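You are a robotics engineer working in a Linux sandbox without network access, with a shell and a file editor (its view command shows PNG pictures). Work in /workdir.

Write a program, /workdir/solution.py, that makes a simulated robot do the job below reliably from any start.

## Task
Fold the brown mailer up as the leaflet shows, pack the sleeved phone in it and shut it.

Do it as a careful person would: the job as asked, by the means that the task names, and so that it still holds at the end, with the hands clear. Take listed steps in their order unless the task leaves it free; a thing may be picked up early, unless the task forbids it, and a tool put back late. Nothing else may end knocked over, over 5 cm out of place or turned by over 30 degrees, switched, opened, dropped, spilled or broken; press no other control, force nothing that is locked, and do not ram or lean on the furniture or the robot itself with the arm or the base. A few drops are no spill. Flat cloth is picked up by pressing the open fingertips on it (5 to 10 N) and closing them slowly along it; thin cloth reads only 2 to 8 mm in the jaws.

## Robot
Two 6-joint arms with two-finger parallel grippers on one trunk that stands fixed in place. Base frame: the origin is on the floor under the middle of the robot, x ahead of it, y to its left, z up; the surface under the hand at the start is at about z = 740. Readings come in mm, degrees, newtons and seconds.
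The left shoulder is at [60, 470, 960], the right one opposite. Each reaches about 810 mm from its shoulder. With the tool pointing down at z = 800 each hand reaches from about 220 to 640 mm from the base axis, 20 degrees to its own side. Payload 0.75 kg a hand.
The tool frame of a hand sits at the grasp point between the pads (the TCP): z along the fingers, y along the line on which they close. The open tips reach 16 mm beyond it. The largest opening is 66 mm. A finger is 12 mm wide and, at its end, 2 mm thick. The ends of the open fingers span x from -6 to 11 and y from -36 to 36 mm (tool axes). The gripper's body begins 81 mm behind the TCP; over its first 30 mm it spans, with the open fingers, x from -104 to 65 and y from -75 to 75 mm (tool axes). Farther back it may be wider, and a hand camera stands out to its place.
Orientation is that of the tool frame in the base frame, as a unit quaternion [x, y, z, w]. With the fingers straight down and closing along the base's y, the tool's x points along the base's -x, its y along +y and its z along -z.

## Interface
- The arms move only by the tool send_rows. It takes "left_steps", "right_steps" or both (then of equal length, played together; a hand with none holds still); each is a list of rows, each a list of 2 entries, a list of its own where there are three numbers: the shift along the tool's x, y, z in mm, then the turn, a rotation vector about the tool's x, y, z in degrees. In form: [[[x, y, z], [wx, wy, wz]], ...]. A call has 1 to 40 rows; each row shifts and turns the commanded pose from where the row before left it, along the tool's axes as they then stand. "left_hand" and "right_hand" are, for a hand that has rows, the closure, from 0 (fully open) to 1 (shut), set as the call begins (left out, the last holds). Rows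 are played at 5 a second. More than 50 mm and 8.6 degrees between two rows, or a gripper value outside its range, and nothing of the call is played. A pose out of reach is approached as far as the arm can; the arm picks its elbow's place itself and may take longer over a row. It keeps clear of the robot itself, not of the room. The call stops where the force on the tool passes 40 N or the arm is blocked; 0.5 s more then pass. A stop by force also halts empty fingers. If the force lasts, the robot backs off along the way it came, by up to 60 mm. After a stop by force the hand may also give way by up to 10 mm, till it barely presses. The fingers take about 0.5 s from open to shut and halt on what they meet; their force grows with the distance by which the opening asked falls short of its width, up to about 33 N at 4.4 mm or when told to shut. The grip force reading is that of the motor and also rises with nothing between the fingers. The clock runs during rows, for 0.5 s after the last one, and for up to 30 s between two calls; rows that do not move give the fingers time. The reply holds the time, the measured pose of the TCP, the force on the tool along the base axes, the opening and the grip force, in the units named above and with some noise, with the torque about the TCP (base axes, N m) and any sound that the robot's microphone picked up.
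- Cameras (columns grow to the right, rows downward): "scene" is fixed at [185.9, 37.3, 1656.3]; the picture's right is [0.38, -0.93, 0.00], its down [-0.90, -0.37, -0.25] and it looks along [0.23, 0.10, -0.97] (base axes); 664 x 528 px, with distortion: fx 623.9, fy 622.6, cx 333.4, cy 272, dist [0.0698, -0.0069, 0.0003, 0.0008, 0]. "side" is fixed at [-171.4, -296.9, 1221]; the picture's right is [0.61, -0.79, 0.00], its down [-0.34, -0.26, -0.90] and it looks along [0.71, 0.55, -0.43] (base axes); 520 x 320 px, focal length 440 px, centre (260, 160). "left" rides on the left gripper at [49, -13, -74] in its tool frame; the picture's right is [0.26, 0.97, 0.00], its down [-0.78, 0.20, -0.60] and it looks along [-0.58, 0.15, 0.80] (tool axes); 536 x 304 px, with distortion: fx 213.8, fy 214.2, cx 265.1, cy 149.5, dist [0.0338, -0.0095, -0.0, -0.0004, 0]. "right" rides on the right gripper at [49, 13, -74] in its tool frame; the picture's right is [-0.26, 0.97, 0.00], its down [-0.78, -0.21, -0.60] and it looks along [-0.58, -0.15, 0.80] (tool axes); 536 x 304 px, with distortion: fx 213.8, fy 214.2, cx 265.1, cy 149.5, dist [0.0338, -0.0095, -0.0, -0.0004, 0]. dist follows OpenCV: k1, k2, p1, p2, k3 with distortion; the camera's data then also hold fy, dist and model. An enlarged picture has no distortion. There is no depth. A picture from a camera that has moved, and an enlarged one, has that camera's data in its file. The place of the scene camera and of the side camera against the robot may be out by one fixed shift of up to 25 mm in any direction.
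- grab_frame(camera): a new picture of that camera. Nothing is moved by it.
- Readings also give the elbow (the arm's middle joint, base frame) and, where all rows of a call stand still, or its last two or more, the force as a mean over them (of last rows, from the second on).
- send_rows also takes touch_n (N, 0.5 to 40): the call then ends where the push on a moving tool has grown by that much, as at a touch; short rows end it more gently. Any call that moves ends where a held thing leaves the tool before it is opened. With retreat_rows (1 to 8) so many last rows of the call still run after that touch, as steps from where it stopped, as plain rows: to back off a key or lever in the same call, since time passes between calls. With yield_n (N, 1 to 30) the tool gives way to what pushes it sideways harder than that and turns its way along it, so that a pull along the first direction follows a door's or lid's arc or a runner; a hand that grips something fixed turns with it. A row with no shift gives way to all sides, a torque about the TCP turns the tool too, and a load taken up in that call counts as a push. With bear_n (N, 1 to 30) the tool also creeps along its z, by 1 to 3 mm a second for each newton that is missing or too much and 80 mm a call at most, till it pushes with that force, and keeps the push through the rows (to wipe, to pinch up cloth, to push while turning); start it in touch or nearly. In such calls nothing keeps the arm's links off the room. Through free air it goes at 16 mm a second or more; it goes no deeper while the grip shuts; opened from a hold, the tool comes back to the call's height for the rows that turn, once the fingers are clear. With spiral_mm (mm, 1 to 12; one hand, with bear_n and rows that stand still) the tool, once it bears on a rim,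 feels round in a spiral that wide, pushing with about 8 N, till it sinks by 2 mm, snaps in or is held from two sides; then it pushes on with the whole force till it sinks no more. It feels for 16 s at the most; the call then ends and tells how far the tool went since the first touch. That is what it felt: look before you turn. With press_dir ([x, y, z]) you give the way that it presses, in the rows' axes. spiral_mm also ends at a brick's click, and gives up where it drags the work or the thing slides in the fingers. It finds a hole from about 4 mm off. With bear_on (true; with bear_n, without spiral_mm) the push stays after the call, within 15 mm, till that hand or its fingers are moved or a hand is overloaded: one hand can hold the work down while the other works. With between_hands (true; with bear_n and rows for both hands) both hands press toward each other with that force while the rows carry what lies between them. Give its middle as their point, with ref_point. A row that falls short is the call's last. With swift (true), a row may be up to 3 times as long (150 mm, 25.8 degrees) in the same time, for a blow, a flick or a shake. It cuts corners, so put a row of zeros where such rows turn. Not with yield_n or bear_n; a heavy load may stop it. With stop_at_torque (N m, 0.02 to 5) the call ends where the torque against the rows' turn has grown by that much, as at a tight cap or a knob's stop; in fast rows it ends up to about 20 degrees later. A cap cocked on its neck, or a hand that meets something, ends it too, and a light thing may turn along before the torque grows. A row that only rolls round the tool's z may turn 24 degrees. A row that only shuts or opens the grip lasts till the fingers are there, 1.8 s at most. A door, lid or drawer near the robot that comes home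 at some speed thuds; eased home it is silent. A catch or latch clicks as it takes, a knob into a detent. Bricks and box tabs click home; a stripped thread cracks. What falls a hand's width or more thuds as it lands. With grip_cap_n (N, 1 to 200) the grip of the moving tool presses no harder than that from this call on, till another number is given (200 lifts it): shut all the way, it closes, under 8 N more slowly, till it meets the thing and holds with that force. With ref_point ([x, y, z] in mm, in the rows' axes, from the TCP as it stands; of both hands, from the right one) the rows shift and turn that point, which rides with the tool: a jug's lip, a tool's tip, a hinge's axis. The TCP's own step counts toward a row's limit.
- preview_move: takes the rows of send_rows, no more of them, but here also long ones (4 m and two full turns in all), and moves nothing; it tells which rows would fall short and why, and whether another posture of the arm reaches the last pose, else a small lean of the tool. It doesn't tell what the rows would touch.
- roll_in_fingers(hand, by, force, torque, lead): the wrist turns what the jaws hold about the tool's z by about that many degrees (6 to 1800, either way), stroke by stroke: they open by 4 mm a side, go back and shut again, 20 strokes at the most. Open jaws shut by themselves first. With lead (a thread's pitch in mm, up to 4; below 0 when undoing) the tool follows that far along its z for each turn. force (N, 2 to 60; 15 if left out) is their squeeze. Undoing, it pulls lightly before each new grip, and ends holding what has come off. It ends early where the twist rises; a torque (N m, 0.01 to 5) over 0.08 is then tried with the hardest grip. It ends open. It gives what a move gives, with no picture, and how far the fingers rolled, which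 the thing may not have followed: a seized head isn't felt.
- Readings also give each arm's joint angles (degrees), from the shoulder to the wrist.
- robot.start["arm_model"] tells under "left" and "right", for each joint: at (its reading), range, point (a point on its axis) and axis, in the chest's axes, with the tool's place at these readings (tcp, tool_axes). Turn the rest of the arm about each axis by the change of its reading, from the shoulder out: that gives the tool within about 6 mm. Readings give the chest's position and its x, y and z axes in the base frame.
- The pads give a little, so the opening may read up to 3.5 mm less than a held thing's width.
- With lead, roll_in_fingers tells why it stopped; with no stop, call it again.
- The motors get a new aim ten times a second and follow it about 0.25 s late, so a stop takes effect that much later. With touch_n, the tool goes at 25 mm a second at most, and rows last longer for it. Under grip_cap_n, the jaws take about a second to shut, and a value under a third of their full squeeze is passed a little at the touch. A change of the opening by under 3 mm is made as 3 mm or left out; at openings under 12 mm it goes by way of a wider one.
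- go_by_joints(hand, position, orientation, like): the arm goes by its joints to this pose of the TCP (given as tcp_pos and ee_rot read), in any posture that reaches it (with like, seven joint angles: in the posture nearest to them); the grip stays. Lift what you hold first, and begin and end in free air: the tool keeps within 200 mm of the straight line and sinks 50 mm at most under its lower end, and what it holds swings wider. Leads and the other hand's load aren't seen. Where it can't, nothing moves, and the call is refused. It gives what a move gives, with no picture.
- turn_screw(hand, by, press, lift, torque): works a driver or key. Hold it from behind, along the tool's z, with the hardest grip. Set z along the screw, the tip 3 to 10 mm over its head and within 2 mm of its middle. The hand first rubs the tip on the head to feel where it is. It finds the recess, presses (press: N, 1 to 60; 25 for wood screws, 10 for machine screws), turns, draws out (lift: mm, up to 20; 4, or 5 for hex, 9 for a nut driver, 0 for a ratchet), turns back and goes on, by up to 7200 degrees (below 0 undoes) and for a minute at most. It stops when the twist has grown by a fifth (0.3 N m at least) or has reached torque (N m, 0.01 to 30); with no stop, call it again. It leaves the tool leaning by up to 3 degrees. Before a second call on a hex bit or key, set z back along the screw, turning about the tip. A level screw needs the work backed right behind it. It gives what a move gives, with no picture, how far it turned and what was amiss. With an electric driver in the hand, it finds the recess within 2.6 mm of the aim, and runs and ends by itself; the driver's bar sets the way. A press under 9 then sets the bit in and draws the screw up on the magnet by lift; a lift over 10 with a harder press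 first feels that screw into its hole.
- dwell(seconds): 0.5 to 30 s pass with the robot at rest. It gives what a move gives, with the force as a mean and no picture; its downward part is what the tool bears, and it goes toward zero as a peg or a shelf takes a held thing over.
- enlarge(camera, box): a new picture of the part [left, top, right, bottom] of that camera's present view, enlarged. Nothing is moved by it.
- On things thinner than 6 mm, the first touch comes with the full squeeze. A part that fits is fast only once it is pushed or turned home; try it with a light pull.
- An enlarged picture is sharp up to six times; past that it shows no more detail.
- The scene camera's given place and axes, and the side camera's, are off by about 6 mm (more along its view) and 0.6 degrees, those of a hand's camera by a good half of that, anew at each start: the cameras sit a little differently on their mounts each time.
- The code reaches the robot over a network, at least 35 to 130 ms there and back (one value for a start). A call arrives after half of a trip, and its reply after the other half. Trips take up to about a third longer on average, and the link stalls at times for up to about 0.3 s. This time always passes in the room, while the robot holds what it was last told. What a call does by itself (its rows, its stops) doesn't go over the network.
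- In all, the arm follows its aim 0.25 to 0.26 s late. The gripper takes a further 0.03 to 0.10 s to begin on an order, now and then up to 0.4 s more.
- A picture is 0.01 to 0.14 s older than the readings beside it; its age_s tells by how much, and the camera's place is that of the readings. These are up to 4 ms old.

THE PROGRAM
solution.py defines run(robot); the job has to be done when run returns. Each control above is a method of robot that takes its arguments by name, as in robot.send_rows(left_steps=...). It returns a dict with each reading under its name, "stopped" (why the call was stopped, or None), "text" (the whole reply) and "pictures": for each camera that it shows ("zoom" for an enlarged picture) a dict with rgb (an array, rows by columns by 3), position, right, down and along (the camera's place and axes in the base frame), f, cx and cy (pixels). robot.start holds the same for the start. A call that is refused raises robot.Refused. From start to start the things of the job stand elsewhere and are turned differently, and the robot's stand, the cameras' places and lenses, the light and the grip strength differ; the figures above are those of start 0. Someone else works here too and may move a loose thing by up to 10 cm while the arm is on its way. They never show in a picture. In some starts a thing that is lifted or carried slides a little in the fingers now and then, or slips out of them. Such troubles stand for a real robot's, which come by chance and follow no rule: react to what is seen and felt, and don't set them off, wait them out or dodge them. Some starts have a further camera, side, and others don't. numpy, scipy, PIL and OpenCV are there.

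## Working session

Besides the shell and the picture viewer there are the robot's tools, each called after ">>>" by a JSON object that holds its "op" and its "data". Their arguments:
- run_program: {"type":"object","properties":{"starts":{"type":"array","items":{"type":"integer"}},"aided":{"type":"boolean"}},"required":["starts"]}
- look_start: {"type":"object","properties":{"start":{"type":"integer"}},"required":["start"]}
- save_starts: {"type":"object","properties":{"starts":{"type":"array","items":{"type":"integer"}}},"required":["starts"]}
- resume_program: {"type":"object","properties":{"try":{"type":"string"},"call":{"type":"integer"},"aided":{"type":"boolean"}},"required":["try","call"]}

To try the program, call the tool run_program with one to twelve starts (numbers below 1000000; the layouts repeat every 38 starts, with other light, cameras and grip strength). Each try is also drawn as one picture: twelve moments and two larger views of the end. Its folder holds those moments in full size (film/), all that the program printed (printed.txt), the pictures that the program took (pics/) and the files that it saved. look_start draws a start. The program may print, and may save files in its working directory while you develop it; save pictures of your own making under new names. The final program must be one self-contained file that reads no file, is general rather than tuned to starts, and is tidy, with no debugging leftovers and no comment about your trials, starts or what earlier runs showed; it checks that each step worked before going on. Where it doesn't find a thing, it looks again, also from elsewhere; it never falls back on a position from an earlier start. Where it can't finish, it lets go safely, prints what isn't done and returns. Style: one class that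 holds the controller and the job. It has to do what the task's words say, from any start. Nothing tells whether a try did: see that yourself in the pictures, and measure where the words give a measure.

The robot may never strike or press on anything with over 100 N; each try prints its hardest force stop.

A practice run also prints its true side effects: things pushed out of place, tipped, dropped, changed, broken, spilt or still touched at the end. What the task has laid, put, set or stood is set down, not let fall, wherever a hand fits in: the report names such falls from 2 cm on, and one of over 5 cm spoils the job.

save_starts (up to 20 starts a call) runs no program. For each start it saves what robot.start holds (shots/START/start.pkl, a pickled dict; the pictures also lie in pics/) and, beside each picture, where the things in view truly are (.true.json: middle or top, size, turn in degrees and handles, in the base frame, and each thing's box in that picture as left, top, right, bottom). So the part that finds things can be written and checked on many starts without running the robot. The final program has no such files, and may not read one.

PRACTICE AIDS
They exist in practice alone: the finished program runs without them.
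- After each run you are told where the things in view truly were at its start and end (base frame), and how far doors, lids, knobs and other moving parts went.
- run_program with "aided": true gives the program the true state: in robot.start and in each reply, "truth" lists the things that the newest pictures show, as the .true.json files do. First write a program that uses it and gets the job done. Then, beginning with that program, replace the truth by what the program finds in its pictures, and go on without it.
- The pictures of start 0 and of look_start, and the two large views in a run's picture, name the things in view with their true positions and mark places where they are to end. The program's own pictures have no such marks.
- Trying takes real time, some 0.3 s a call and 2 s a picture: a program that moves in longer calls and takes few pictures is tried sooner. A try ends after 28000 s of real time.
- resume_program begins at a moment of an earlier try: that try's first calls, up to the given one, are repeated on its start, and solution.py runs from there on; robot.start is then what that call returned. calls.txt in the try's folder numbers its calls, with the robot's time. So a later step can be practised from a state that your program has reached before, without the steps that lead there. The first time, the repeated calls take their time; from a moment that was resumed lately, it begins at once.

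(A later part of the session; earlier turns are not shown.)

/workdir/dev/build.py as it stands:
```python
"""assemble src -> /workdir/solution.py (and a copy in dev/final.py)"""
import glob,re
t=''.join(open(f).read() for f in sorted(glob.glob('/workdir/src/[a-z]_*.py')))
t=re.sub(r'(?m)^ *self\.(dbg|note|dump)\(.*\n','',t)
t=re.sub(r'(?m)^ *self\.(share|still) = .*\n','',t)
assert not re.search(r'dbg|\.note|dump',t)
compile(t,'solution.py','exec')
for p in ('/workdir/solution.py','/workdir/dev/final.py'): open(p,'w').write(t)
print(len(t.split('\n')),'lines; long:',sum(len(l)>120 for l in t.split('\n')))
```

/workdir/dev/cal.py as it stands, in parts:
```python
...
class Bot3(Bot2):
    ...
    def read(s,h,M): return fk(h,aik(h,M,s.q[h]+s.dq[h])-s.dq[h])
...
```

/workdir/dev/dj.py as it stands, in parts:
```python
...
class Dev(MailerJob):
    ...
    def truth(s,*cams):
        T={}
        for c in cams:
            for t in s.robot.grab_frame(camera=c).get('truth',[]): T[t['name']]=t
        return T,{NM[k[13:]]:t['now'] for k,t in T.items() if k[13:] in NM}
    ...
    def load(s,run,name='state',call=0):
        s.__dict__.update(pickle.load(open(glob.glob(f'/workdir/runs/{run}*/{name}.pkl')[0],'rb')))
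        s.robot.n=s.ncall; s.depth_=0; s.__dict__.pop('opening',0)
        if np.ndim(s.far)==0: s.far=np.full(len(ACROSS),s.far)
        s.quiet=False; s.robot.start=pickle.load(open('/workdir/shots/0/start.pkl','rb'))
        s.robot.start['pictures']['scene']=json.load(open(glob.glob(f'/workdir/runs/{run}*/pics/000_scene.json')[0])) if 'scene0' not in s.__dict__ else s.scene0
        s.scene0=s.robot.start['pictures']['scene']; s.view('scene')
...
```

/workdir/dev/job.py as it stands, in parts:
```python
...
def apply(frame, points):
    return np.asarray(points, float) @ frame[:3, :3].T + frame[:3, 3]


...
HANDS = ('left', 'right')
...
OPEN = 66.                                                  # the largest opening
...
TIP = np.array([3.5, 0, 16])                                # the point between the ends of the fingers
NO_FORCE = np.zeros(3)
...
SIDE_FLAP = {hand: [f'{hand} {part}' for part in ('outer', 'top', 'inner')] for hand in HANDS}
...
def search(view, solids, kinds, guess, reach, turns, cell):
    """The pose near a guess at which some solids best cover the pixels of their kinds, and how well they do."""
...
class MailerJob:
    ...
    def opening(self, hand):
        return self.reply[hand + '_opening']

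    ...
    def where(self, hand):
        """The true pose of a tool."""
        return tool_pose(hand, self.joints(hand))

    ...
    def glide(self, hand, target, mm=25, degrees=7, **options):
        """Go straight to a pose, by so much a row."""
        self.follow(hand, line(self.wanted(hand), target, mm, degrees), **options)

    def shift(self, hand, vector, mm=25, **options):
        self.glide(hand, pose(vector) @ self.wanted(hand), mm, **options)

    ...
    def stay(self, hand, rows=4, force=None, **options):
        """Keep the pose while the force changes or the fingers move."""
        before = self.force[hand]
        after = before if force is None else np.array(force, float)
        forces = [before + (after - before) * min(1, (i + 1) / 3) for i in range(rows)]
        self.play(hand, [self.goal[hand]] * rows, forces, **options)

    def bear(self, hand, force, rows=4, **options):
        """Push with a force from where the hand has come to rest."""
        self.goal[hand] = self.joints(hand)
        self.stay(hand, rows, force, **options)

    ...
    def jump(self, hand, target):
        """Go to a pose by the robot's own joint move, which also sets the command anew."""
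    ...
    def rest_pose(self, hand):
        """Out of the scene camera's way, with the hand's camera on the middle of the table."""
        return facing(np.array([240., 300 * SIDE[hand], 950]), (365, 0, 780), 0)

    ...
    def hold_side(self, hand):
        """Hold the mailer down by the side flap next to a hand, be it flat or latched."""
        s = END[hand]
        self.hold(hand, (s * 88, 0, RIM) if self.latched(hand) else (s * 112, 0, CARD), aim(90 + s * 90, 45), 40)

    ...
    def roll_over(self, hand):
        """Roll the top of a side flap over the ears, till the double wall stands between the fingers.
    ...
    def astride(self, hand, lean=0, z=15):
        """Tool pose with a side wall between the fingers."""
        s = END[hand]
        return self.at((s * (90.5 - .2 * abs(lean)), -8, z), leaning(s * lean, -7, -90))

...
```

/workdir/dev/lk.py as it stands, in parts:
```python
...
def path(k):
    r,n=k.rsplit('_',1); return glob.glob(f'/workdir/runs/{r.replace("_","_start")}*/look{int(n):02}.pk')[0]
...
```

```bash
cd /workdir/runs; head -c 1500 124_start296/printed.txt | cut -c1-260; echo; grep -E "leant|pinched pt \[.?9|rocked| back |pulled|opened|pressed pt \[.?[89]" 122_start296/trace.txt | cut -c1-130 | tail -24; for d in 10[458]_*; do [ -f $d/trace.txt ] && echo "$d $(grep -E 'pulled|opened' $d/trace.txt | python3 -c "
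import sys,re
for l in sys.stdin:
    m=re.search(r'(\w+) pt \[(.*?)\].* w (\S+) g (\S+)',l); print(m[1][0],m[2].split()[-1],'w'+m[3],'g'+m[4],end=' | ')")"; done
```

```text
start pt [ 338.7 -111.9  208.3] err [ 0.9 -1.4 -1.7] w 65.5 g 0.1 F [ 0.8 -1.2  1. ] oF [-2.2 -1.2  1.2] {'Lfe': 83.4, 'Rinner': 41.6, 'Lbe': 84.4, 'Rtop': 34.9, 'Rfe': 83.9, 'Router': 40.6, 'tuck': 16.3} [358.0, 36.0, 741.0] -91.0 0
bend pt [102.2  -9.2  56.6] err [ 2.3 -1.2 -2.1] w 47.5 g 0.0 F [ 5.4 -3.4  1.8] oF [-1.8 -1.6 19.7] {'Rtop': 44.9, 'Rinner': 52.7, 'Router': 55.2, 'Rfe': 85.0, 'Rbe': 83.7, 'back': 80.0} [359.0, 35.0, 741.0] -91.0 0
bend pt [84.3 -9.  49.1] err [ 2.2 -1.8 -3.8] w 47.5 g 0.1 F [ 5.8 -3.7  2.8] oF [-0.4 -1.5 19.7] {'Rtop': 53.9, 'Rinner': 61.1, 'Router': 72.2, 'Rfe': 87.2, 'Rbe': 85.0, 'front': 87.1} [359.0, 35.0, 741.0] -91.0 0
bend pt [71.7 -9.  43.5] err [ 0.6 -2.3 -0.5] w 48.1 g 2.2 F [ 4.2 -5.5  8.6] oF [-0.1 -1.2 18.3] {'Rtop': 52.2, 'Router': 88.4, 'Rfe': 89.3, 'Rinner': 63.6, 'Rbe': 110.8} [359.0, 35.0, 741.0] -91.0 0
roll 205 pt [ 74.  -10.1  37.1] err [ 1.8 -2.1 -3.7] w 30.1 g 0.6 F [ 6.  -3.1  2.7] oF [-1.8 -2.4 20.7] {'Rtop': 59.4, 'Rinner': 73.1, 'Rfe': 88.4, 'Router': 81.6, 'Rbe': 88.1} [359.0, 35.0, 741.0] -91.0 0
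roll 218 pt [69.7 -9.7 30.2] err [ 1.1 -1.7 -3.9] w 30.6 g 0.6 F [ 6.  -3.8  2.9] oF [-1.3 -3.3 20.8] {'Rtop': 61.9, 'Rinner': 75.8, 'Router': 83.6} [359.0, 35.0, 741.0] -91.0 0
roll 232 pt [67.4 -9.1 19.4] err [ 2.3 -1.  -3.7] w 30.8 g 1.5 F [ 6.8 -4.8  3.7] oF [-1.5 -2.  20.4] {'Rinner': 80.0, 'Router': 85.8, 'Rtop': 66.6} [359.0, 35.0, 741.0] -91.0 0
roll 245 pt [71.2 -8.5 13. ] err [ 1.7 -0.5 -1.3] w 25.3 g 2.0 F [ 9.4

257 STEP lift the back wall 0
291 STEP raise the back wall 0
348 STEP fold the right back ear 0
422 STEP fold the left back ear 0
578 leant pt [85.7 -7.9 15.4] err [-3.8  0.1  1.4] w 23.6 g 8.8 F [ 7.1 -3.3  2.7] oF [-1.3 -3.  19.1] {}
580 rocked pt [92.  -8.4 14.4] err [ 2.7 -0.4 -1.6] w 9.2 g 14.8 F [-6.1  4.3 -1.3] oF [-2.2 -2.7 19.7] {}
581 back pt [92.2 -8.5 15.1] err [ 2.3 -0.5  0.1] w 8.7 g 15.4 F [11.5 -4.3  2.6] oF [-2.5 -1.8 19.3] {}
582 pulled pt [92.4 -8.2 13.3] err [ 2.5 -0.2 -1.7] w 8.8 g 13.6 F [ 5.  -0.9 17.5] oF [-1.  -2.2 18.8] {}
583 pulled pt [92.5 -9.  10.6] err [ 2.6 -1.  -4.4] w 9.0 g 10.6 F [ 0.7 -0.3 13.9] oF [-2.5 -1.3 20. ] {}
584 opened pt [ 95.  -11.    4.5] err [ 2.5 -2.  -6.2] w 25.6 g 0.0 F [-1.3  1.3  2.2] oF [-2.1 -2.8 20.4] {}
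592 pressed pt [84.2 -8.6 40.6] err [-1.  -1.  -2.4] w 0.0 g 25.8 F [-8.7  5.6 18. ] oF [-0.4 -1.9 18.7] {}
718 leant pt [-80.9  -9.8  15.2] err [ 8.6 -1.8  1.2] w 24.1 g 7.6 F [ 2.7 -0.7  0.6] oF [-1.8  2.  16.1] {}
720 rocked pt [-86.6 -10.5  14.7] err [ 2.7 -2.5 -1.3] w 9.4 g 16.3 F [12.8  4.7 -5.3] oF [-3.1  1.5 16.3] {}
721 back pt [-87.1  -9.9  14.5] err [ 2.8 -1.9 -0.5] w 8.5 g 15.6 F [-3.9 -3.4  2. ] oF [-2.8  1.1 13.3] {}
722 pulled pt [-87.3 -10.7  11.6] err [ 2.6 -2.7 -3.4] w 8.8 g 14.2 F [ 5.   2.  13.9] oF [-6.1  2.6 12.7] {}
723 pulled pt [-87.4 -10.8  11.3] err [ 2.5 -2.8 -3.7] w 9.0 g 10.7 F [ 8.9  3.6 14.7] oF [-3.4  1.6 13.7] {}
724 opened pt [-91.9 -12.8   4.6] err [-4.4 -1.9 -6.7] w 25.5 g 0.0 F [-4.2 -1.1  3.8] oF [-3.1  1.2 15.7] {}
730 pressed pt [-89.9  -5.8  49. ] err [-0.7 -0.1 -0.4] w 0.0 g 26.3 F [ 6.   4.2 27.9] oF [-3.6  0.4 14.3] {}
980 STEP slide the tray back 0
104_start109 
104_start76 p 12.6 w8.8 g13.4 | p 7.7 w9.2 g8.1 | o 5.1 w26.2 g0.1 | p 11.4 w8.8 g14.2 | p 10.7 w8.8 g9.9 | o 6.1 w25.8 g0.1 | 
104_start77 p 11.1 w8.8 g17.3 | p 11.1 w8.8 g17.1 | o 5.9 w25.8 g0.2 | p 13.6 w9.0 g11.7 | p 9.7 w9.0 g8.6 | o 5. w26.0 g0.0 | 
104_start78 p 11.1 w8.7 g14.3 | p 6. w9.0 g8.9 | o 4.6 w25.8 g0.1 | p 12.9 w8.7 g14.4 | p 11.1 w9.0 g10.5 | o 5.6 w25.8 g0.1 | 
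104_start79 p 11.6 w8.7 g12.9 | p 10.1 w9.1 g10.3 | o 6.1 w25.8 g0.1 | p 11. w8.7 g13.9 | p 10.3 w8.7 g10.4 | o 4.6 w25.5 g0.1 | 
104_start95 p 13.2 w8.8 g14.5 | p 11.4 w9.0 g9.3 | o 3.9 w25.9 g0.2 | p 12.4 w8.8 g14.1 | p 11.5 w8.8 g9.6 | o 6.5 w25.9 g0.1 | 
105_start147 
105_start80 p 11. w8.8 g13.1 | p 8.2 w8.8 g9.6 | o 3.9 w26.0 g0.0 | p 11.3 w8.8 g12.6 | p 8.8 w8.8 g9.2 | o 5.7 w26.0 g0.1 | 
105_start81 p 10.2 w9.0 g12.0 | p 7.1 w9.0 g8.7 | o 3.8 w26.1 g0.0 | p 12.4 w9.0 g12.0 | p 9.4 w9.0 g8.8 | o 4.3 w25.8 g0.0 | 
105_start82 p 13.4 w9.0 g12.7 | p 9.3 w9.0 g9.0 | o 3.7 w26.0 g0.0 | p 11.6 w8.7 g13.1 | p 11.5 w9.0 g10.5 | o 5.1 w25.4 g0.0 | 
105_start83 p 13.2 w9.0 g14.1 | p 9.5 w9.0 g9.0 | p 11.2 w8.7 g13.3 | p 11.1 w9.0 g9.7 | o 6.2 w25.8 g0.0 | 
105_start84 p 8.5 w8.9 g14.0 | p 5.8 w8.9 g10.3 | o 3.3 w25.7 g0.1 | p 11.9 w8.9 g14.3 | p 10.1 w8.9 g10.7 | o 6.9 w26.1 g0.0 | 
108_start153 p 10.4 w9.0 g11.8 | p 7.9 w9.0 g9.5 | o 4. w25.8 g0.2 | p 11.1 w9.0 g12.4 | p 9.4 w9.0 g10.4 | o 5.1 w26.0 g0.1 | 
108_start161 p 11.3 w8.8 g11.8 | p 7.1 w9.0 g8.7 | o 4.8 w26.0 g0.1 | p 17. w8.8 g11.6 | p 16.4 w9.0 g8.6 | o 4.8 w26.2 g0.0 | 
108_start163 p 8.8 w9.0 g12.2 | p 6.5 w9.2 g10.5 | o 5.6 w26.1 g0.2 | p 12.6 w8.8 g14.4 | p 10.9 w8.8 g10.1 | o 6.6 w25.9 g0.1 | 
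108_start223 p 14.8 w9.0 g13.9 | p 9.4 w9.0 g8.4 | o 4. w26.0 g0.0 | p 13.8 w8.8 g13.6 | p 13.5 w9.0 g9.7 | o 5.6 w26.0 g0.1 | 
```

```bash
cd /workdir; cat > solution.py <<'E'
import sys; sys.path.insert(0,'/workdir/dev')
from dj import *
def run(robot):
    j=Dev(robot); j.load('121_start296','l16'); j.eps=.8; j.quiet=2; h='right'
    for a in HANDS: j.jump(a,j.rest_pose(a))
    j.hold_side('left'); j.roll_over(h); j.quiet=False
    def d(t):
        T,a=j.truth(h); print(t,apply(inv(j.box)@j.where(h),TIP),'w',j.opening(h),'g',j.reply[h+'_gripper_force'],'Fz',j.reply[h+'_ft_force'][2],[a.get(n) for n in SIDE_FLAP[h]],a.get('back'),j.clicks)
    j.contact[h], j.force[h] = TIP, NO_FORCE
    j.glide(h, j.astride(h, -5, 14), 2, 2, grip=0, grip_cap_n=8); d('leant')
    j.stay(h, 5, grip=0, grip_cap_n=15); d('pinched')
    j.glide(h, j.astride(h, 6, 16), 1, 1); d('rocked')
    j.glide(h, j.astride(h, -3), 1, 1, grip=0, grip_cap_n=16); d('back')
    for sq in (12,9,7,5):
        j.stay(h, 10, (0, 0, -18), grip=0, grip_cap_n=sq); d(f'pulled {sq}')
    print(j.reply['text'][-700:])
    j.bear(h, NO_FORCE, grip=26, grip_cap_n=200); d('opened')
    j.shift(h,(0,0,58),12,grip=OPEN); d('up')
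E
```

```text
(no output)
```

>>> {"op": "resume_program", "data": {"try": "121_start296", "call": 598, "aided": true}}

```text
start 296: the program ran to its end; ended at 1240 s after 40 calls; force stops 0; side effects: rb tray was pushed out of place; return box left side is still touched; picture: runs/125_start296/film.png
truly, at the start (base frame, mm): brown mailer middle [432.0, 128.0, 741.0], turned -49.0 degrees; sleeved phone middle [473.0, -127.0, 756.0], turned -89.0 degrees; brown mailer inside top [435.0, 131.0, 743.0], turned -49.0 degrees; brown mailer left outer wall middle [357.0, 216.0, 741.0], turned to 0.0 degrees (shut 90.0, open 0.0); brown mailer left wall top middle [340.0, 236.0, 741.0], turned to 0.0 degrees (shut 90.0, open 0.0); blue parts tray middle [473.0, -127.0, 745.0], turned -89.0 degrees; brown mailer left inner wall middle [323.0, 255.0, 741.0], turned to 0.0 degrees (shut 90.0, open 0.0); brown mailer left back ear middle [416.0, 263.0, 741.0], turned to 0.0 degrees (shut 90.0, open 0.0); brown mailer left front ear middle [301.0, 165.0, 741.0], turned to -0.0 degrees (shut 90.0, open 0.0); brown mailer right front ear middle [449.0, -6.0, 741.0], turned to -0.0 degrees (shut 90.0, open 0.0); brown mailer back wall middle [490.0, 178.0, 741.0], turned to -0.0 degrees (shut 90.0, open 0.0); brown mailer front wall middle [374.0, 79.0, 741.0], turned to 0.0 degrees (shut 90.0, open 0.0); brown mailer left lid wing middle [485.0, 302.0, 741.0], turned to 0.0 degrees (shut 90.0, open 0.0); brown mailer lid middle [547.0, 227.0, 741.0], turned to -0.0 degrees (shut 90.0, open 0.0); brown mailer right outer wall middle [508.0, 40.0, 741.0], turned to 0.0 degrees (shut 90.0, open 0.0); brown mailer right wall top middle [524.0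, 21.0, 741.0], turned to 0.0 degrees (shut 90.0, open 0.0)
truly, at the end (base frame, mm): brown mailer middle [360.0, 35.0, 742.0], turned -91.0 degrees; sleeved phone middle [406.0, -290.0, 756.0], turned -89.0 degrees; brown mailer inside top [364.0, 35.0, 743.0], turned -91.0 degrees; brown mailer left outer wall middle [361.0, 151.0, 741.0], turned to 0.1 degrees (shut 90.0, open 0.0); brown mailer left wall top middle [361.0, 177.0, 741.0], turned to 0.5 degrees (shut 90.0, open 0.0); brown mailer right inner wall middle [358.0, -65.0, 792.0], turned to 67.3 degrees (shut 90.0, open 0.0); brown mailer left back ear middle [394.0, 127.0, 765.0], turned to 84.4 degrees (shut 90.0, open 0.0); brown mailer left front ear middle [329.0, 128.0, 764.0], turned to 83.3 degrees (shut 90.0, open 0.0); brown mailer left inner wall middle [361.0, 202.0, 742.0], turned to -0.0 degrees (shut 90.0, open 0.0); brown mailer right wall top middle [358.0, -85.0, 781.0], turned to 40.1 degrees (shut 90.0, open 0.0); brown mailer right front ear middle [326.0, -57.0, 764.0], turned to 84.3 degrees (shut 90.0, open 0.0); brown mailer right outer wall middle [358.0, -72.0, 760.0], turned to 52.2 degrees (shut 90.0, open 0.0); brown mailer right back ear middle [391.0, -58.0, 765.0], turned to 83.7 degrees (shut 90.0, open 0.0); brown mailer right lid wing middle [421.0, -63.0, 841.0], turned to 0.2 degrees (shut 90.0, open 0.0); brown mailer left lid wing middle [423.0, 133.0, 841.0], turned to 0.1 degrees (shut 90.0, open 0.0); brown mailer front wall middle [304.0, 36.0, 764.0], turned to 87.0 degrees (shut 90.0, open 0.0)
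truly, parts that move: brown mailer left outer wall turns from 90 (shut) to 0 (open) degrees: 0 at the start, -0.1 to 0.5 on the way, 0.1 at the end; brown mailer left wall top turns from 90 (shut) to 0 (open) degrees: 0 at the start, 0 to 0.5 on the way, 0.5 at the end; brown mailer left inner wall turns from 90 (shut) to 0 (open) degrees: 0 at the start, 0 to 0 on the way, -0 at the end; brown mailer left back ear turns from 90 (shut) to 0 (open) degrees: 0 at the start, 0 to 84.4 on the way, 84.4 at the end; brown mailer left front ear turns from 90 (shut) to 0 (open) degrees: -0 at the start, -0 to 83.4 on the way, 83.3 at the end; brown mailer right front ear turns from 90 (shut) to 0 (open) degrees: -0 at the start, -0 to 90 on the way, 84.3 at the end; brown mailer back wall turns from 90 (shut) to 0 (open) degrees: -0 at the start, -0 to 80 on the way, 80 at the end; brown mailer front wall turns from 90 (shut) to 0 (open) degrees: 0 at the start, 0 to 87.8 on the way, 87 at the end
leant [92.1 -8.1 12.9] w 9.8 g 5.7 Fz 2.8 [90.5, 68.2, 111.7] None 0
pinched [92.3 -7.9 13.1] w 9.0 g 18.2 Fz 2.9 [90.5, 67.9, 112.1] None 0
rocked [91.4 -8.2 13.2] w 9.0 g 18.0 Fz -3.6 [90.5, 60.7, 118.8] None 0
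back [91.8 -8.  14.1] w 8.5 g 16.8 Fz 1.9 [90.5, 66.0, 113.8] None 0
pulled 12 [92.  -7.7 12.4] w 8.7 g 17.7 Fz 17.8 [90.4, 67.3, 112.6] None 0
pulled 9 [92.1 -7.8 12.3] w 8.7 g 17.3 Fz 17.7 [90.4, 68.1, 111.9] None 0
pulled 7 [92.1 -7.8 12.2] w 8.7 g 17.9 Fz 16.0 [90.4, 68.6, 111.4] None 0
pulled 5 [92.1 -7.9 12.2] w 8.7 g 17.7 Fz 16.6 [90.4, 68.9, 111.1] None 0
ce: [-1.91, 0.79, 19.21]
left_moment: [-0.06, 0.4, -0.06]
left_opening: 40.0
left_gripper_force: 0.8
left_joint angles: [29.8, 34.4, 0.0, 119.8, 93.5, 36.9, -142.4]
left_elbow: [250.1, 361.0, 1173.8]
right_tcp_pos: [341.2, -51.1, 767.8]
right_ee_rot: [0.998, -0.019, 0.06, 0.02]
right_ft_force: [5.2, 2.9, 16.6]
right_mean force: [4.43, 3.88, 16.48]
right_moment: [0.03, -0.01, 0.03]
right_opening: 8.7
right_gripper_force: 17.7
right_joint angles: [59.0, 43.9, 0.0, 80.5, -8.8, 54.5, -113.9]
right_elbow: [189.0, -255.2, 1134.8]
right joints allow a turn about the tool's z of: [290.0, -60.0]
chest position: [-0.4, -0.1, 959.9]
chest axes: [[1.0, 0.0, 0.0004], [0.0, 1.0, 0.0], [-0.0004, 0.0, 1.0]]
opened [ 95.4 -11.3   5. ] w 25.9 g 0.7 Fz 0.5 [89.4, 64.9, 107.7] None 0
up [92.4 -8.8 68.7] w 65.8 g 0.0 Fz -3.3 [52.2, 40.1, 67.3] None 0
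```

```bash
cd /workdir; grep -E "leant|rocked| back pt|pulled|opened" runs/104_start77/trace.txt | cut -c1-200 | head -8; cat > solution.py <<'E'
import sys; sys.path.insert(0,'/workdir/dev')
from dj import *
def run(robot):
    j=Dev(robot); j.load('121_start296','l16'); j.eps=.8; j.quiet=2; h='right'
    for a in HANDS: j.jump(a,j.rest_pose(a))
    j.hold_side('left'); j.roll_over(h); j.quiet=False
    def d(t):
        T,a=j.truth(h); print(t,apply(inv(j.box)@j.where(h),TIP),'w',j.opening(h),'g',j.reply[h+'_gripper_force'],'Fz',j.reply[h+'_ft_force'][2],[a.get(n) for n in SIDE_FLAP[h]],j.clicks)
    j.contact[h], j.force[h] = TIP, NO_FORCE
    j.glide(h, j.astride(h, -5, 14), 2, 2, grip=0, grip_cap_n=8); d('leant')
    j.stay(h, 5, grip=0, grip_cap_n=15); d('pinched')
    j.glide(h, j.astride(h, 6, 16), 1, 1); d('rocked')
    j.glide(h, j.astride(h, -3), 1, 1, grip=0, grip_cap_n=16); d('back')
    for sq in (12,9):
        j.stay(h, 10, (0, 0, -18), grip=0, grip_cap_n=sq); d(f'pulled {sq}')
    for k in range(2):
        j.force[h]=NO_FORCE
        j.glide(h, j.astride(h, -3, 17), 2, 2, grip=14); d('loose')
        j.stay(h, 6, grip=0, grip_cap_n=8); d('regrip')
        j.stay(h, 10, (0, 0, -18)); d(f'pulled')
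    j.bear(h, NO_FORCE, grip=26, grip_cap_n=200); d('opened')
    j.shift(h,(0,0,58),12,grip=OPEN); d('up')
E
```

```text
638 leant pt [89. -8. 12.] err [-0.5  0.  -2. ] w 19.0 g 5.2 F [ 8.4 -3.9  3.2] oF [-3.6 -1.8 19.8] {}
640 rocked pt [92.9 -8.2 11.5] err [ 3.6 -0.2 -4.5] w 9.1 g 17.9 F [-7.   4.4 -2.7] oF [-5.6 -4.2 22. ] {}
641 back pt [93.3 -8.2 11.3] err [ 3.4 -0.2 -3.7] w 8.7 g 17.1 F [11.9 -6.   3.7] oF [-4.5 -3.9 21.9] {}
642 pulled pt [93.7 -8.  11.1] err [ 3.8  0.  -3.9] w 8.8 g 17.3 F [ 6.8 -2.4 18. ] oF [-4.  -3.2 21.1] {}
643 pulled pt [93.7 -8.  11.1] err [ 3.8  0.  -3.9] w 8.8 g 17.1 F [ 5.9 -1.1 18.3] oF [-4.1 -3.8 21.6] {}
644 opened pt [96.1 -9.7  5.9] err [ 2.4 -1.8 -5.1] w 25.8 g 0.2 F [ 6.7 -4.1  1.2] oF [-4.5 -3.8 24.1] {}
782 leant pt [-85.4  -7.7  16.3] err [4.1 0.3 2.3] w 23.2 g 5.5 F [-1.9 -2.5 -0.3] oF [ 1.7 -0.8 18.8] {}
784 rocked pt [-90.7  -8.1  15.3] err [-1.4 -0.1 -0.7] w 9.2 g 14.3 F [ 6.8  4.5 -3.8] oF [ 1.6 -1.2 19.1] {}
```

>>> {"op": "resume_program", "data": {"try": "121_start296", "call": 598, "aided": true}}

```text
start 296: the program ran to its end; ended at 1247 s after 48 calls; force stops 0; side effects: rb tray was pushed out of place; return box left side is still touched; picture: runs/126_start296/film.png
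truly, at the start (base frame, mm): brown mailer middle [432.0, 128.0, 741.0], turned -49.0 degrees; sleeved phone middle [473.0, -127.0, 756.0], turned -89.0 degrees; brown mailer inside top [435.0, 131.0, 743.0], turned -49.0 degrees; brown mailer left outer wall middle [357.0, 216.0, 741.0], turned to 0.0 degrees (shut 90.0, open 0.0); brown mailer left wall top middle [340.0, 236.0, 741.0], turned to 0.0 degrees (shut 90.0, open 0.0); blue parts tray middle [473.0, -127.0, 745.0], turned -89.0 degrees; brown mailer left inner wall middle [323.0, 255.0, 741.0], turned to 0.0 degrees (shut 90.0, open 0.0); brown mailer left back ear middle [416.0, 263.0, 741.0], turned to 0.0 degrees (shut 90.0, open 0.0); brown mailer left front ear middle [301.0, 165.0, 741.0], turned to -0.0 degrees (shut 90.0, open 0.0); brown mailer right front ear middle [449.0, -6.0, 741.0], turned to -0.0 degrees (shut 90.0, open 0.0); brown mailer back wall middle [490.0, 178.0, 741.0], turned to -0.0 degrees (shut 90.0, open 0.0); brown mailer front wall middle [374.0, 79.0, 741.0], turned to 0.0 degrees (shut 90.0, open 0.0); brown mailer left lid wing middle [485.0, 302.0, 741.0], turned to 0.0 degrees (shut 90.0, open 0.0); brown mailer lid middle [547.0, 227.0, 741.0], turned to -0.0 degrees (shut 90.0, open 0.0); brown mailer right outer wall middle [508.0, 40.0, 741.0], turned to 0.0 degrees (shut 90.0, open 0.0); brown mailer right wall top middle [524.0, 21.0, 741.0], turned to 0.0 degrees (shut 90.0, open 0.0)
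truly, at the end (base frame, mm): brown mailer middle [361.0, 35.0, 742.0], turned -90.0 degrees; sleeved phone middle [406.0, -290.0, 756.0], turned -89.0 degrees; brown mailer inside top [365.0, 35.0, 743.0], turned -90.0 degrees; brown mailer left outer wall middle [361.0, 151.0, 741.0], turned to 0.1 degrees (shut 90.0, open 0.0); brown mailer left wall top middle [361.0, 177.0, 741.0], turned to 0.5 degrees (shut 90.0, open 0.0); brown mailer left back ear middle [394.0, 127.0, 764.0], turned to 84.4 degrees (shut 90.0, open 0.0); brown mailer right inner wall middle [360.0, -64.0, 792.0], turned to 68.1 degrees (shut 90.0, open 0.0); brown mailer left front ear middle [329.0, 128.0, 764.0], turned to 83.3 degrees (shut 90.0, open 0.0); brown mailer left inner wall middle [361.0, 202.0, 742.0], turned to -0.0 degrees (shut 90.0, open 0.0); brown mailer right wall top middle [360.0, -85.0, 781.0], turned to 40.1 degrees (shut 90.0, open 0.0); brown mailer right front ear middle [328.0, -57.0, 764.0], turned to 84.2 degrees (shut 90.0, open 0.0); brown mailer right outer wall middle [360.0, -72.0, 760.0], turned to 52.2 degrees (shut 90.0, open 0.0); brown mailer right back ear middle [393.0, -57.0, 765.0], turned to 83.7 degrees (shut 90.0, open 0.0); brown mailer right lid wing middle [422.0, -63.0, 841.0], turned to 0.2 degrees (shut 90.0, open 0.0); brown mailer left lid wing middle [423.0, 133.0, 841.0], turned to 0.1 degrees (shut 90.0, open 0.0); brown mailer front wall middle [305.0, 36.0, 764.0], turned to 86.9 degrees (shut 90.0, open 0.0)
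truly, parts that move: brown mailer left outer wall turns from 90 (shut) to 0 (open) degrees: 0 at the start, -0.1 to 2.3 on the way, 0.1 at the end; brown mailer left wall top turns from 90 (shut) to 0 (open) degrees: 0 at the start, 0 to 0.5 on the way, 0.5 at the end; brown mailer left inner wall turns from 90 (shut) to 0 (open) degrees: 0 at the start, 0 to 0 on the way, -0 at the end; brown mailer left back ear turns from 90 (shut) to 0 (open) degrees: 0 at the start, 0 to 84.4 on the way, 84.4 at the end; brown mailer left front ear turns from 90 (shut) to 0 (open) degrees: -0 at the start, -0 to 83.4 on the way, 83.3 at the end; brown mailer right front ear turns from 90 (shut) to 0 (open) degrees: -0 at the start, -0 to 90 on the way, 84.2 at the end; brown mailer back wall turns from 90 (shut) to 0 (open) degrees: -0 at the start, -0 to 80 on the way, 80 at the end; brown mailer front wall turns from 90 (shut) to 0 (open) degrees: 0 at the start, 0 to 87.8 on the way, 86.9 at the end
leant [92.7 -8.7 13.4] w 9.4 g 6.7 Fz 2.8 [90.5, 68.4, 111.5] 0
pinched [92.5 -8.5 13.3] w 9.0 g 19.6 Fz 7.6 [90.5, 68.1, 111.9] 0
rocked [91.5 -8.4 13.6] w 8.8 g 19.0 Fz -3.2 [90.5, 60.8, 118.7] 0
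back [92.2 -8.7 14.1] w 8.5 g 18.1 Fz 3.4 [90.5, 66.5, 113.4] 0
pulled 12 [92.1 -8.6 13. ] w 8.7 g 19.3 Fz 16.9 [90.4, 67.1, 112.8] 0
pulled 9 [92.1 -8.6 12.9] w 8.7 g 18.4 Fz 17.0 [90.4, 67.4, 112.6] 0
loose [ 90.5 -10.3  14.2] w 13.8 g 0.7 Fz -4.1 [89.6, 64.6, 110.1] 0
regrip [91.6 -9.5 15.5] w 8.8 g 7.0 Fz 0.1 [90.4, 65.0, 114.7] 0
pulled [ 91.9 -10.1  13.9] w 8.8 g 6.3 Fz 0.0 [90.2, 65.3, 114.5] 0
loose [ 89.8 -10.   16.1] w 14.2 g 0.5 Fz -1.1 [89.5, 62.9, 110.0] 0
regrip [91.5 -7.8 17.2] w 8.4 g 19.8 Fz 0.3 [90.4, 63.4, 116.3] 0
pulled [91.6 -8.4 16. ] w 8.4 g 19.7 Fz -0.5 [90.4, 63.6, 116.2] 0
opened [88.5 -9.1 19. ] w 26.6 g 0.6 Fz -2.2 [87.8, 57.1, 101.5] 0
up [ 90.5 -10.1  70. ] w 65.5 g 0.1 Fz -3.2 [52.2, 40.1, 68.1] 0
```

```bash
cd /workdir/runs; for d in 097_* 10[45]_*; do [ -f $d/out.txt ] && echo "$d $(grep -A3 -E 'STEP (raise the .* side wall|lift the .* side flap)' $d/out.txt | grep -oE '[LR]top [-0-9/]+ [LR]inner [-0-9/]+' | sed -E 's/[LR](top|inner) //g' | uniq | tr '\n' '|')  leant $(grep -E 'leant' $d/trace.txt | grep -oE ' w [0-9.]+' | tr -d '\nw')"; done
```

```text
097_start67 35/58 41/14|-2/0 16/14|52/58 21/14|  leant   23.4  20.9  13.0
097_start68 2/-1 7/11|49/55 24/17|-22/-0 33/15|48/58 27/16|  leant   23.6  20.8  11.8
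097_start69 40/57 35/16|15/-0 -2/15|40/58 35/16|  leant   22.6  14.2  22.7
097_start70 60/56 14/17|18/-0 -5/15|31/58 46/17|  leant   23.6  22.8
097_start71   leant 
097_start72 5/-0 9/15|36/56 42/19|-3/0 14/13|52/58 22/15|  leant   22.7  23.3
097_start73 10/-0 3/15|36/58 40/18|15/-0 -2/15|55/58 21/15|  leant   22.9  19.2  17.4
097_start74 48/56 27/17|90/81 90/98|3/0 10/13|90/81 90/98|55/58 18/14|90/81 90/98|  leant   23.9  15.7  23.0
097_start75 -18/-0 29/15|54/56 22/18|-25/-0 38/15|-45/56 112/16|  leant   22.4  21.8
104_start109   leant 
104_start76 48/58 29/16|14/-0 -1/15|51/58 24/16|  leant   23.8  23.8
104_start77 40/1 -22/25|47/46 45/46|47/58 26/14|  leant   19.0  23.2
104_start78 51/58 26/16|-19/-0 32/14|40/58 35/15|  leant   23.8  23.8
104_start79 65/52 5/15|4/-0 9/14|52/58 23/16|  leant   23.6  23.9
104_start95 65/56 11/17|34/-0 -18/22|-8/54 87/26|  leant   22.3  23.4
105_start147   leant 
105_start80 45/58 30/15|2/-0 11/13|53/56 19/14|  leant   22.8  24.0
105_start81 55/56 19/15|37/58 38/14|  leant   24.0  23.4
105_start82 61/54 10/17|-0/-1 9/11|-1/56 72/16|  leant   23.6  24.2
105_start83 43/58 35/16|-7/-1 16/11|63/58 12/16|  leant   24.9  24.0
105_start84 54/57 22/16|-10/-0 24/14|27/58 49/16|  leant   24.1  24.1
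```

```bash
cd /workdir; python3 - <<'E'
t=open('solution.py').read()
a=t.index("    for k in range(2):"); b=t.index("    j.bear(h, NO_FORCE")
t=t[:a]+'''    for k in range(3):
        j.force[h]=NO_FORCE; w=j.opening(h)
        j.glide(h, j.astride(h, -3, 19), 2, 2, grip=14, grip_cap_n=200); d('loose')
        j.stay(h, 6, grip=8); d('regrip')
        j.force[h]=np.array([0,0,-10.]); j.glide(h, j.astride(h, -3, 10), 1); d(f'pulled')
        if j.clicks: break
'''+t[b:]
open('solution.py','w').write(t)
E
```

```text
(no output)
```

>>> {"op": "resume_program", "data": {"try": "121_start296", "call": 598, "aided": true}}

```text
start 296: the program ran to its end; ended at 1254 s after 54 calls; force stops 0; side effects: rb tray was pushed out of place; return box left side is still touched; picture: runs/127_start296/film.png
truly, at the start (base frame, mm): brown mailer middle [432.0, 128.0, 741.0], turned -49.0 degrees; sleeved phone middle [473.0, -127.0, 756.0], turned -89.0 degrees; brown mailer inside top [435.0, 131.0, 743.0], turned -49.0 degrees; brown mailer left outer wall middle [357.0, 216.0, 741.0], turned to 0.0 degrees (shut 90.0, open 0.0); brown mailer left wall top middle [340.0, 236.0, 741.0], turned to 0.0 degrees (shut 90.0, open 0.0); blue parts tray middle [473.0, -127.0, 745.0], turned -89.0 degrees; brown mailer left inner wall middle [323.0, 255.0, 741.0], turned to 0.0 degrees (shut 90.0, open 0.0); brown mailer left back ear middle [416.0, 263.0, 741.0], turned to 0.0 degrees (shut 90.0, open 0.0); brown mailer left front ear middle [301.0, 165.0, 741.0], turned to -0.0 degrees (shut 90.0, open 0.0); brown mailer right front ear middle [449.0, -6.0, 741.0], turned to -0.0 degrees (shut 90.0, open 0.0); brown mailer back wall middle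 [490.0, 178.0, 741.0], turned to -0.0 degrees (shut 90.0, open 0.0); brown mailer front wall middle [374.0, 79.0, 741.0], turned to 0.0 degrees (shut 90.0, open 0.0); brown mailer left lid wing middle [485.0, 302.0, 741.0], turned to 0.0 degrees (shut 90.0, open 0.0); brown mailer lid middle [547.0, 227.0, 741.0], turned to -0.0 degrees (shut 90.0, open 0.0); brown mailer right outer wall middle [508.0, 40.0, 741.0], turned to 0.0 degrees (shut 90.0, open 0.0); brown mailer right wall top middle [524.0, 21.0, 741.0], turned to 0.0 degrees (shut 90.0, open 0.0)
truly, at the end (base frame, mm): brown mailer middle [360.0, 36.0, 742.0], turned -91.0 degrees; sleeved phone middle [406.0, -290.0, 756.0], turned -89.0 degrees; brown mailer inside top [364.0, 35.0, 743.0], turned -91.0 degrees; brown mailer left outer wall middle [361.0, 152.0, 741.0], turned to -0.0 degrees (shut 90.0, open 0.0); brown mailer left wall top middle [362.0, 177.0, 741.0], turned to 0.5 degrees (shut 90.0, open 0.0); brown mailer right inner wall middle [359.0, -64.0, 791.0], turned to 67.8 degrees (shut 90.0, open 0.0); brown mailer left back ear middle [394.0, 127.0, 765.0], turned to 84.4 degrees (shut 90.0, open 0.0); brown mailer left front ear middle [329.0, 128.0, 764.0], turned to 83.3 degrees (shut 90.0, open 0.0); brown mailer right wall top middle [359.0, -85.0, 781.0], turned to 40.1 degrees (shut 90.0, open 0.0); brown mailer left inner wall middle [362.0, 203.0, 742.0], turned to -0.0 degrees (shut 90.0, open 0.0); brown mailer right front ear middle [327.0, -56.0, 764.0], turned to 84.1 degrees (shut 90.0, open 0.0); brown mailer right outer wall middle [359.0, -72.0, 760.0], turned to 52.2 degrees (shut 90.0, open 0.0); brown mailer right back ear middle [392.0, -57.0, 765.0],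 turned to 83.7 degrees (shut 90.0, open 0.0); brown mailer right lid wing middle [422.0, -63.0, 841.0], turned to 0.2 degrees (shut 90.0, open 0.0); brown mailer left lid wing middle [424.0, 133.0, 841.0], turned to 0.1 degrees (shut 90.0, open 0.0); brown mailer front wall middle [305.0, 36.0, 764.0], turned to 86.8 degrees (shut 90.0, open 0.0)
truly, parts that move: brown mailer left outer wall turns from 90 (shut) to 0 (open) degrees: 0 at the start, -0.1 to 4.3 on the way, -0 at the end; brown mailer left wall top turns from 90 (shut) to 0 (open) degrees: 0 at the start, 0 to 0.5 on the way, 0.5 at the end; brown mailer left inner wall turns from 90 (shut) to 0 (open) degrees: 0 at the start, 0 to 0 on the way, -0 at the end; brown mailer left back ear turns from 90 (shut) to 0 (open) degrees: 0 at the start, 0 to 84.4 on the way, 84.4 at the end; brown mailer left front ear turns from 90 (shut) to 0 (open) degrees: -0 at the start, -0 to 83.4 on the way, 83.3 at the end; brown mailer right front ear turns from 90 (shut) to 0 (open) degrees: -0 at the start, -0 to 90.2 on the way, 84.1 at the end; brown mailer back wall turns from 90 (shut) to 0 (open) degrees: -0 at the start, -0 to 80 on the way, 80 at the end; brown mailer front wall turns from 90 (shut) to 0 (open) degrees: 0 at the start, 0 to 87.8 on the way, 86.8 at the end
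leant [91.7 -8.6 13.9] w 11.2 g 7.0 Fz 3.0 [90.5, 68.3, 111.5] 0
pinched [92.5 -8.6 13.4] w 9.0 g 17.5 Fz 3.3 [90.5, 67.9, 112.1] 0
rocked [91.5 -8.3 13.5] w 9.0 g 17.3 Fz -4.0 [90.5, 60.9, 118.6] 0
back [91.8 -8.  13.7] w 8.5 g 16.2 Fz 2.3 [90.5, 66.5, 113.4] 0
pulled 12 [92.1 -7.7 12.6] w 8.7 g 16.9 Fz 16.6 [90.4, 67.3, 112.7] 0
pulled 9 [92.1 -7.7 12.5] w 8.7 g 16.5 Fz 17.2 [90.4, 67.8, 112.2] 0
loose [ 89.4 -10.2  16.5] w 13.9 g 0.9 Fz -4.6 [89.5, 64.1, 109.3] 0
regrip [91.2 -9.  17.7] w 8.2 g 28.6 Fz 0.1 [90.3, 65.5, 114.4] 0
pulled [92.  -9.7  7.7] w 8.4 g 29.6 Fz 11.7 [90.5, 68.6, 111.4] 0
loose [89.7 -9.5 17.8] w 14.8 g 1.4 Fz -3.9 [89.6, 62.6, 110.9] 0
regrip [90.8 -7.9 18.4] w 9.2 g 4.0 Fz 0.0 [90.3, 63.6, 116.1] 0
pulled [92.  -9.6  3.7] w 9.3 g 5.1 Fz 7.2 [90.4, 64.0, 115.7] 0
loose [89.8 -9.7 17.2] w 14.5 g 0.6 Fz -3.9 [89.7, 63.3, 110.9] 0
regrip [90.8 -9.3 17.2] w 9.0 g 6.2 Fz 0.7 [90.3, 64.0, 115.7] 0
pulled [ 92.  -10.2   3.4] w 9.2 g 6.5 Fz 10.3 [90.4, 64.9, 114.9] 0
opened [94.  -9.1  3.7] w 25.3 g 0.0 Fz 9.0 [89.3, 62.1, 109.0] 0
up [ 93.5 -14.1  59.7] w 65.2 g 0.1 Fz -5.1 [52.2, 40.1, 67.8] 0
```

```bash
cd /workdir; ls; ls src; wc -l src/*; cd dev; python3 build.py; wc -l ../solution.py
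```

```text
dev
leaf.png
m0.png
m1.png
m2.png
montage.py
ortho.png
pics
runs
shots
solution.py
src
src_ctx12
src_ctx14
src_ctx15
src_ctx16a
src_ctx16b
src_ctx17
start0
v.png
v2.png
view
a_base.py
b_vision.py
c_motion.py
d_look.py
e_ops.py
f_lid.py
g_job.py
z_tail.py
  291 src/a_base.py
  303 src/b_vision.py
  249 src/c_motion.py
  189 src/d_look.py
  431 src/e_ops.py
  162 src/f_lid.py
  281 src/g_job.py
    4 src/z_tail.py
 1910 total
1867 lines; long: 0
1866 ../solution.py
```

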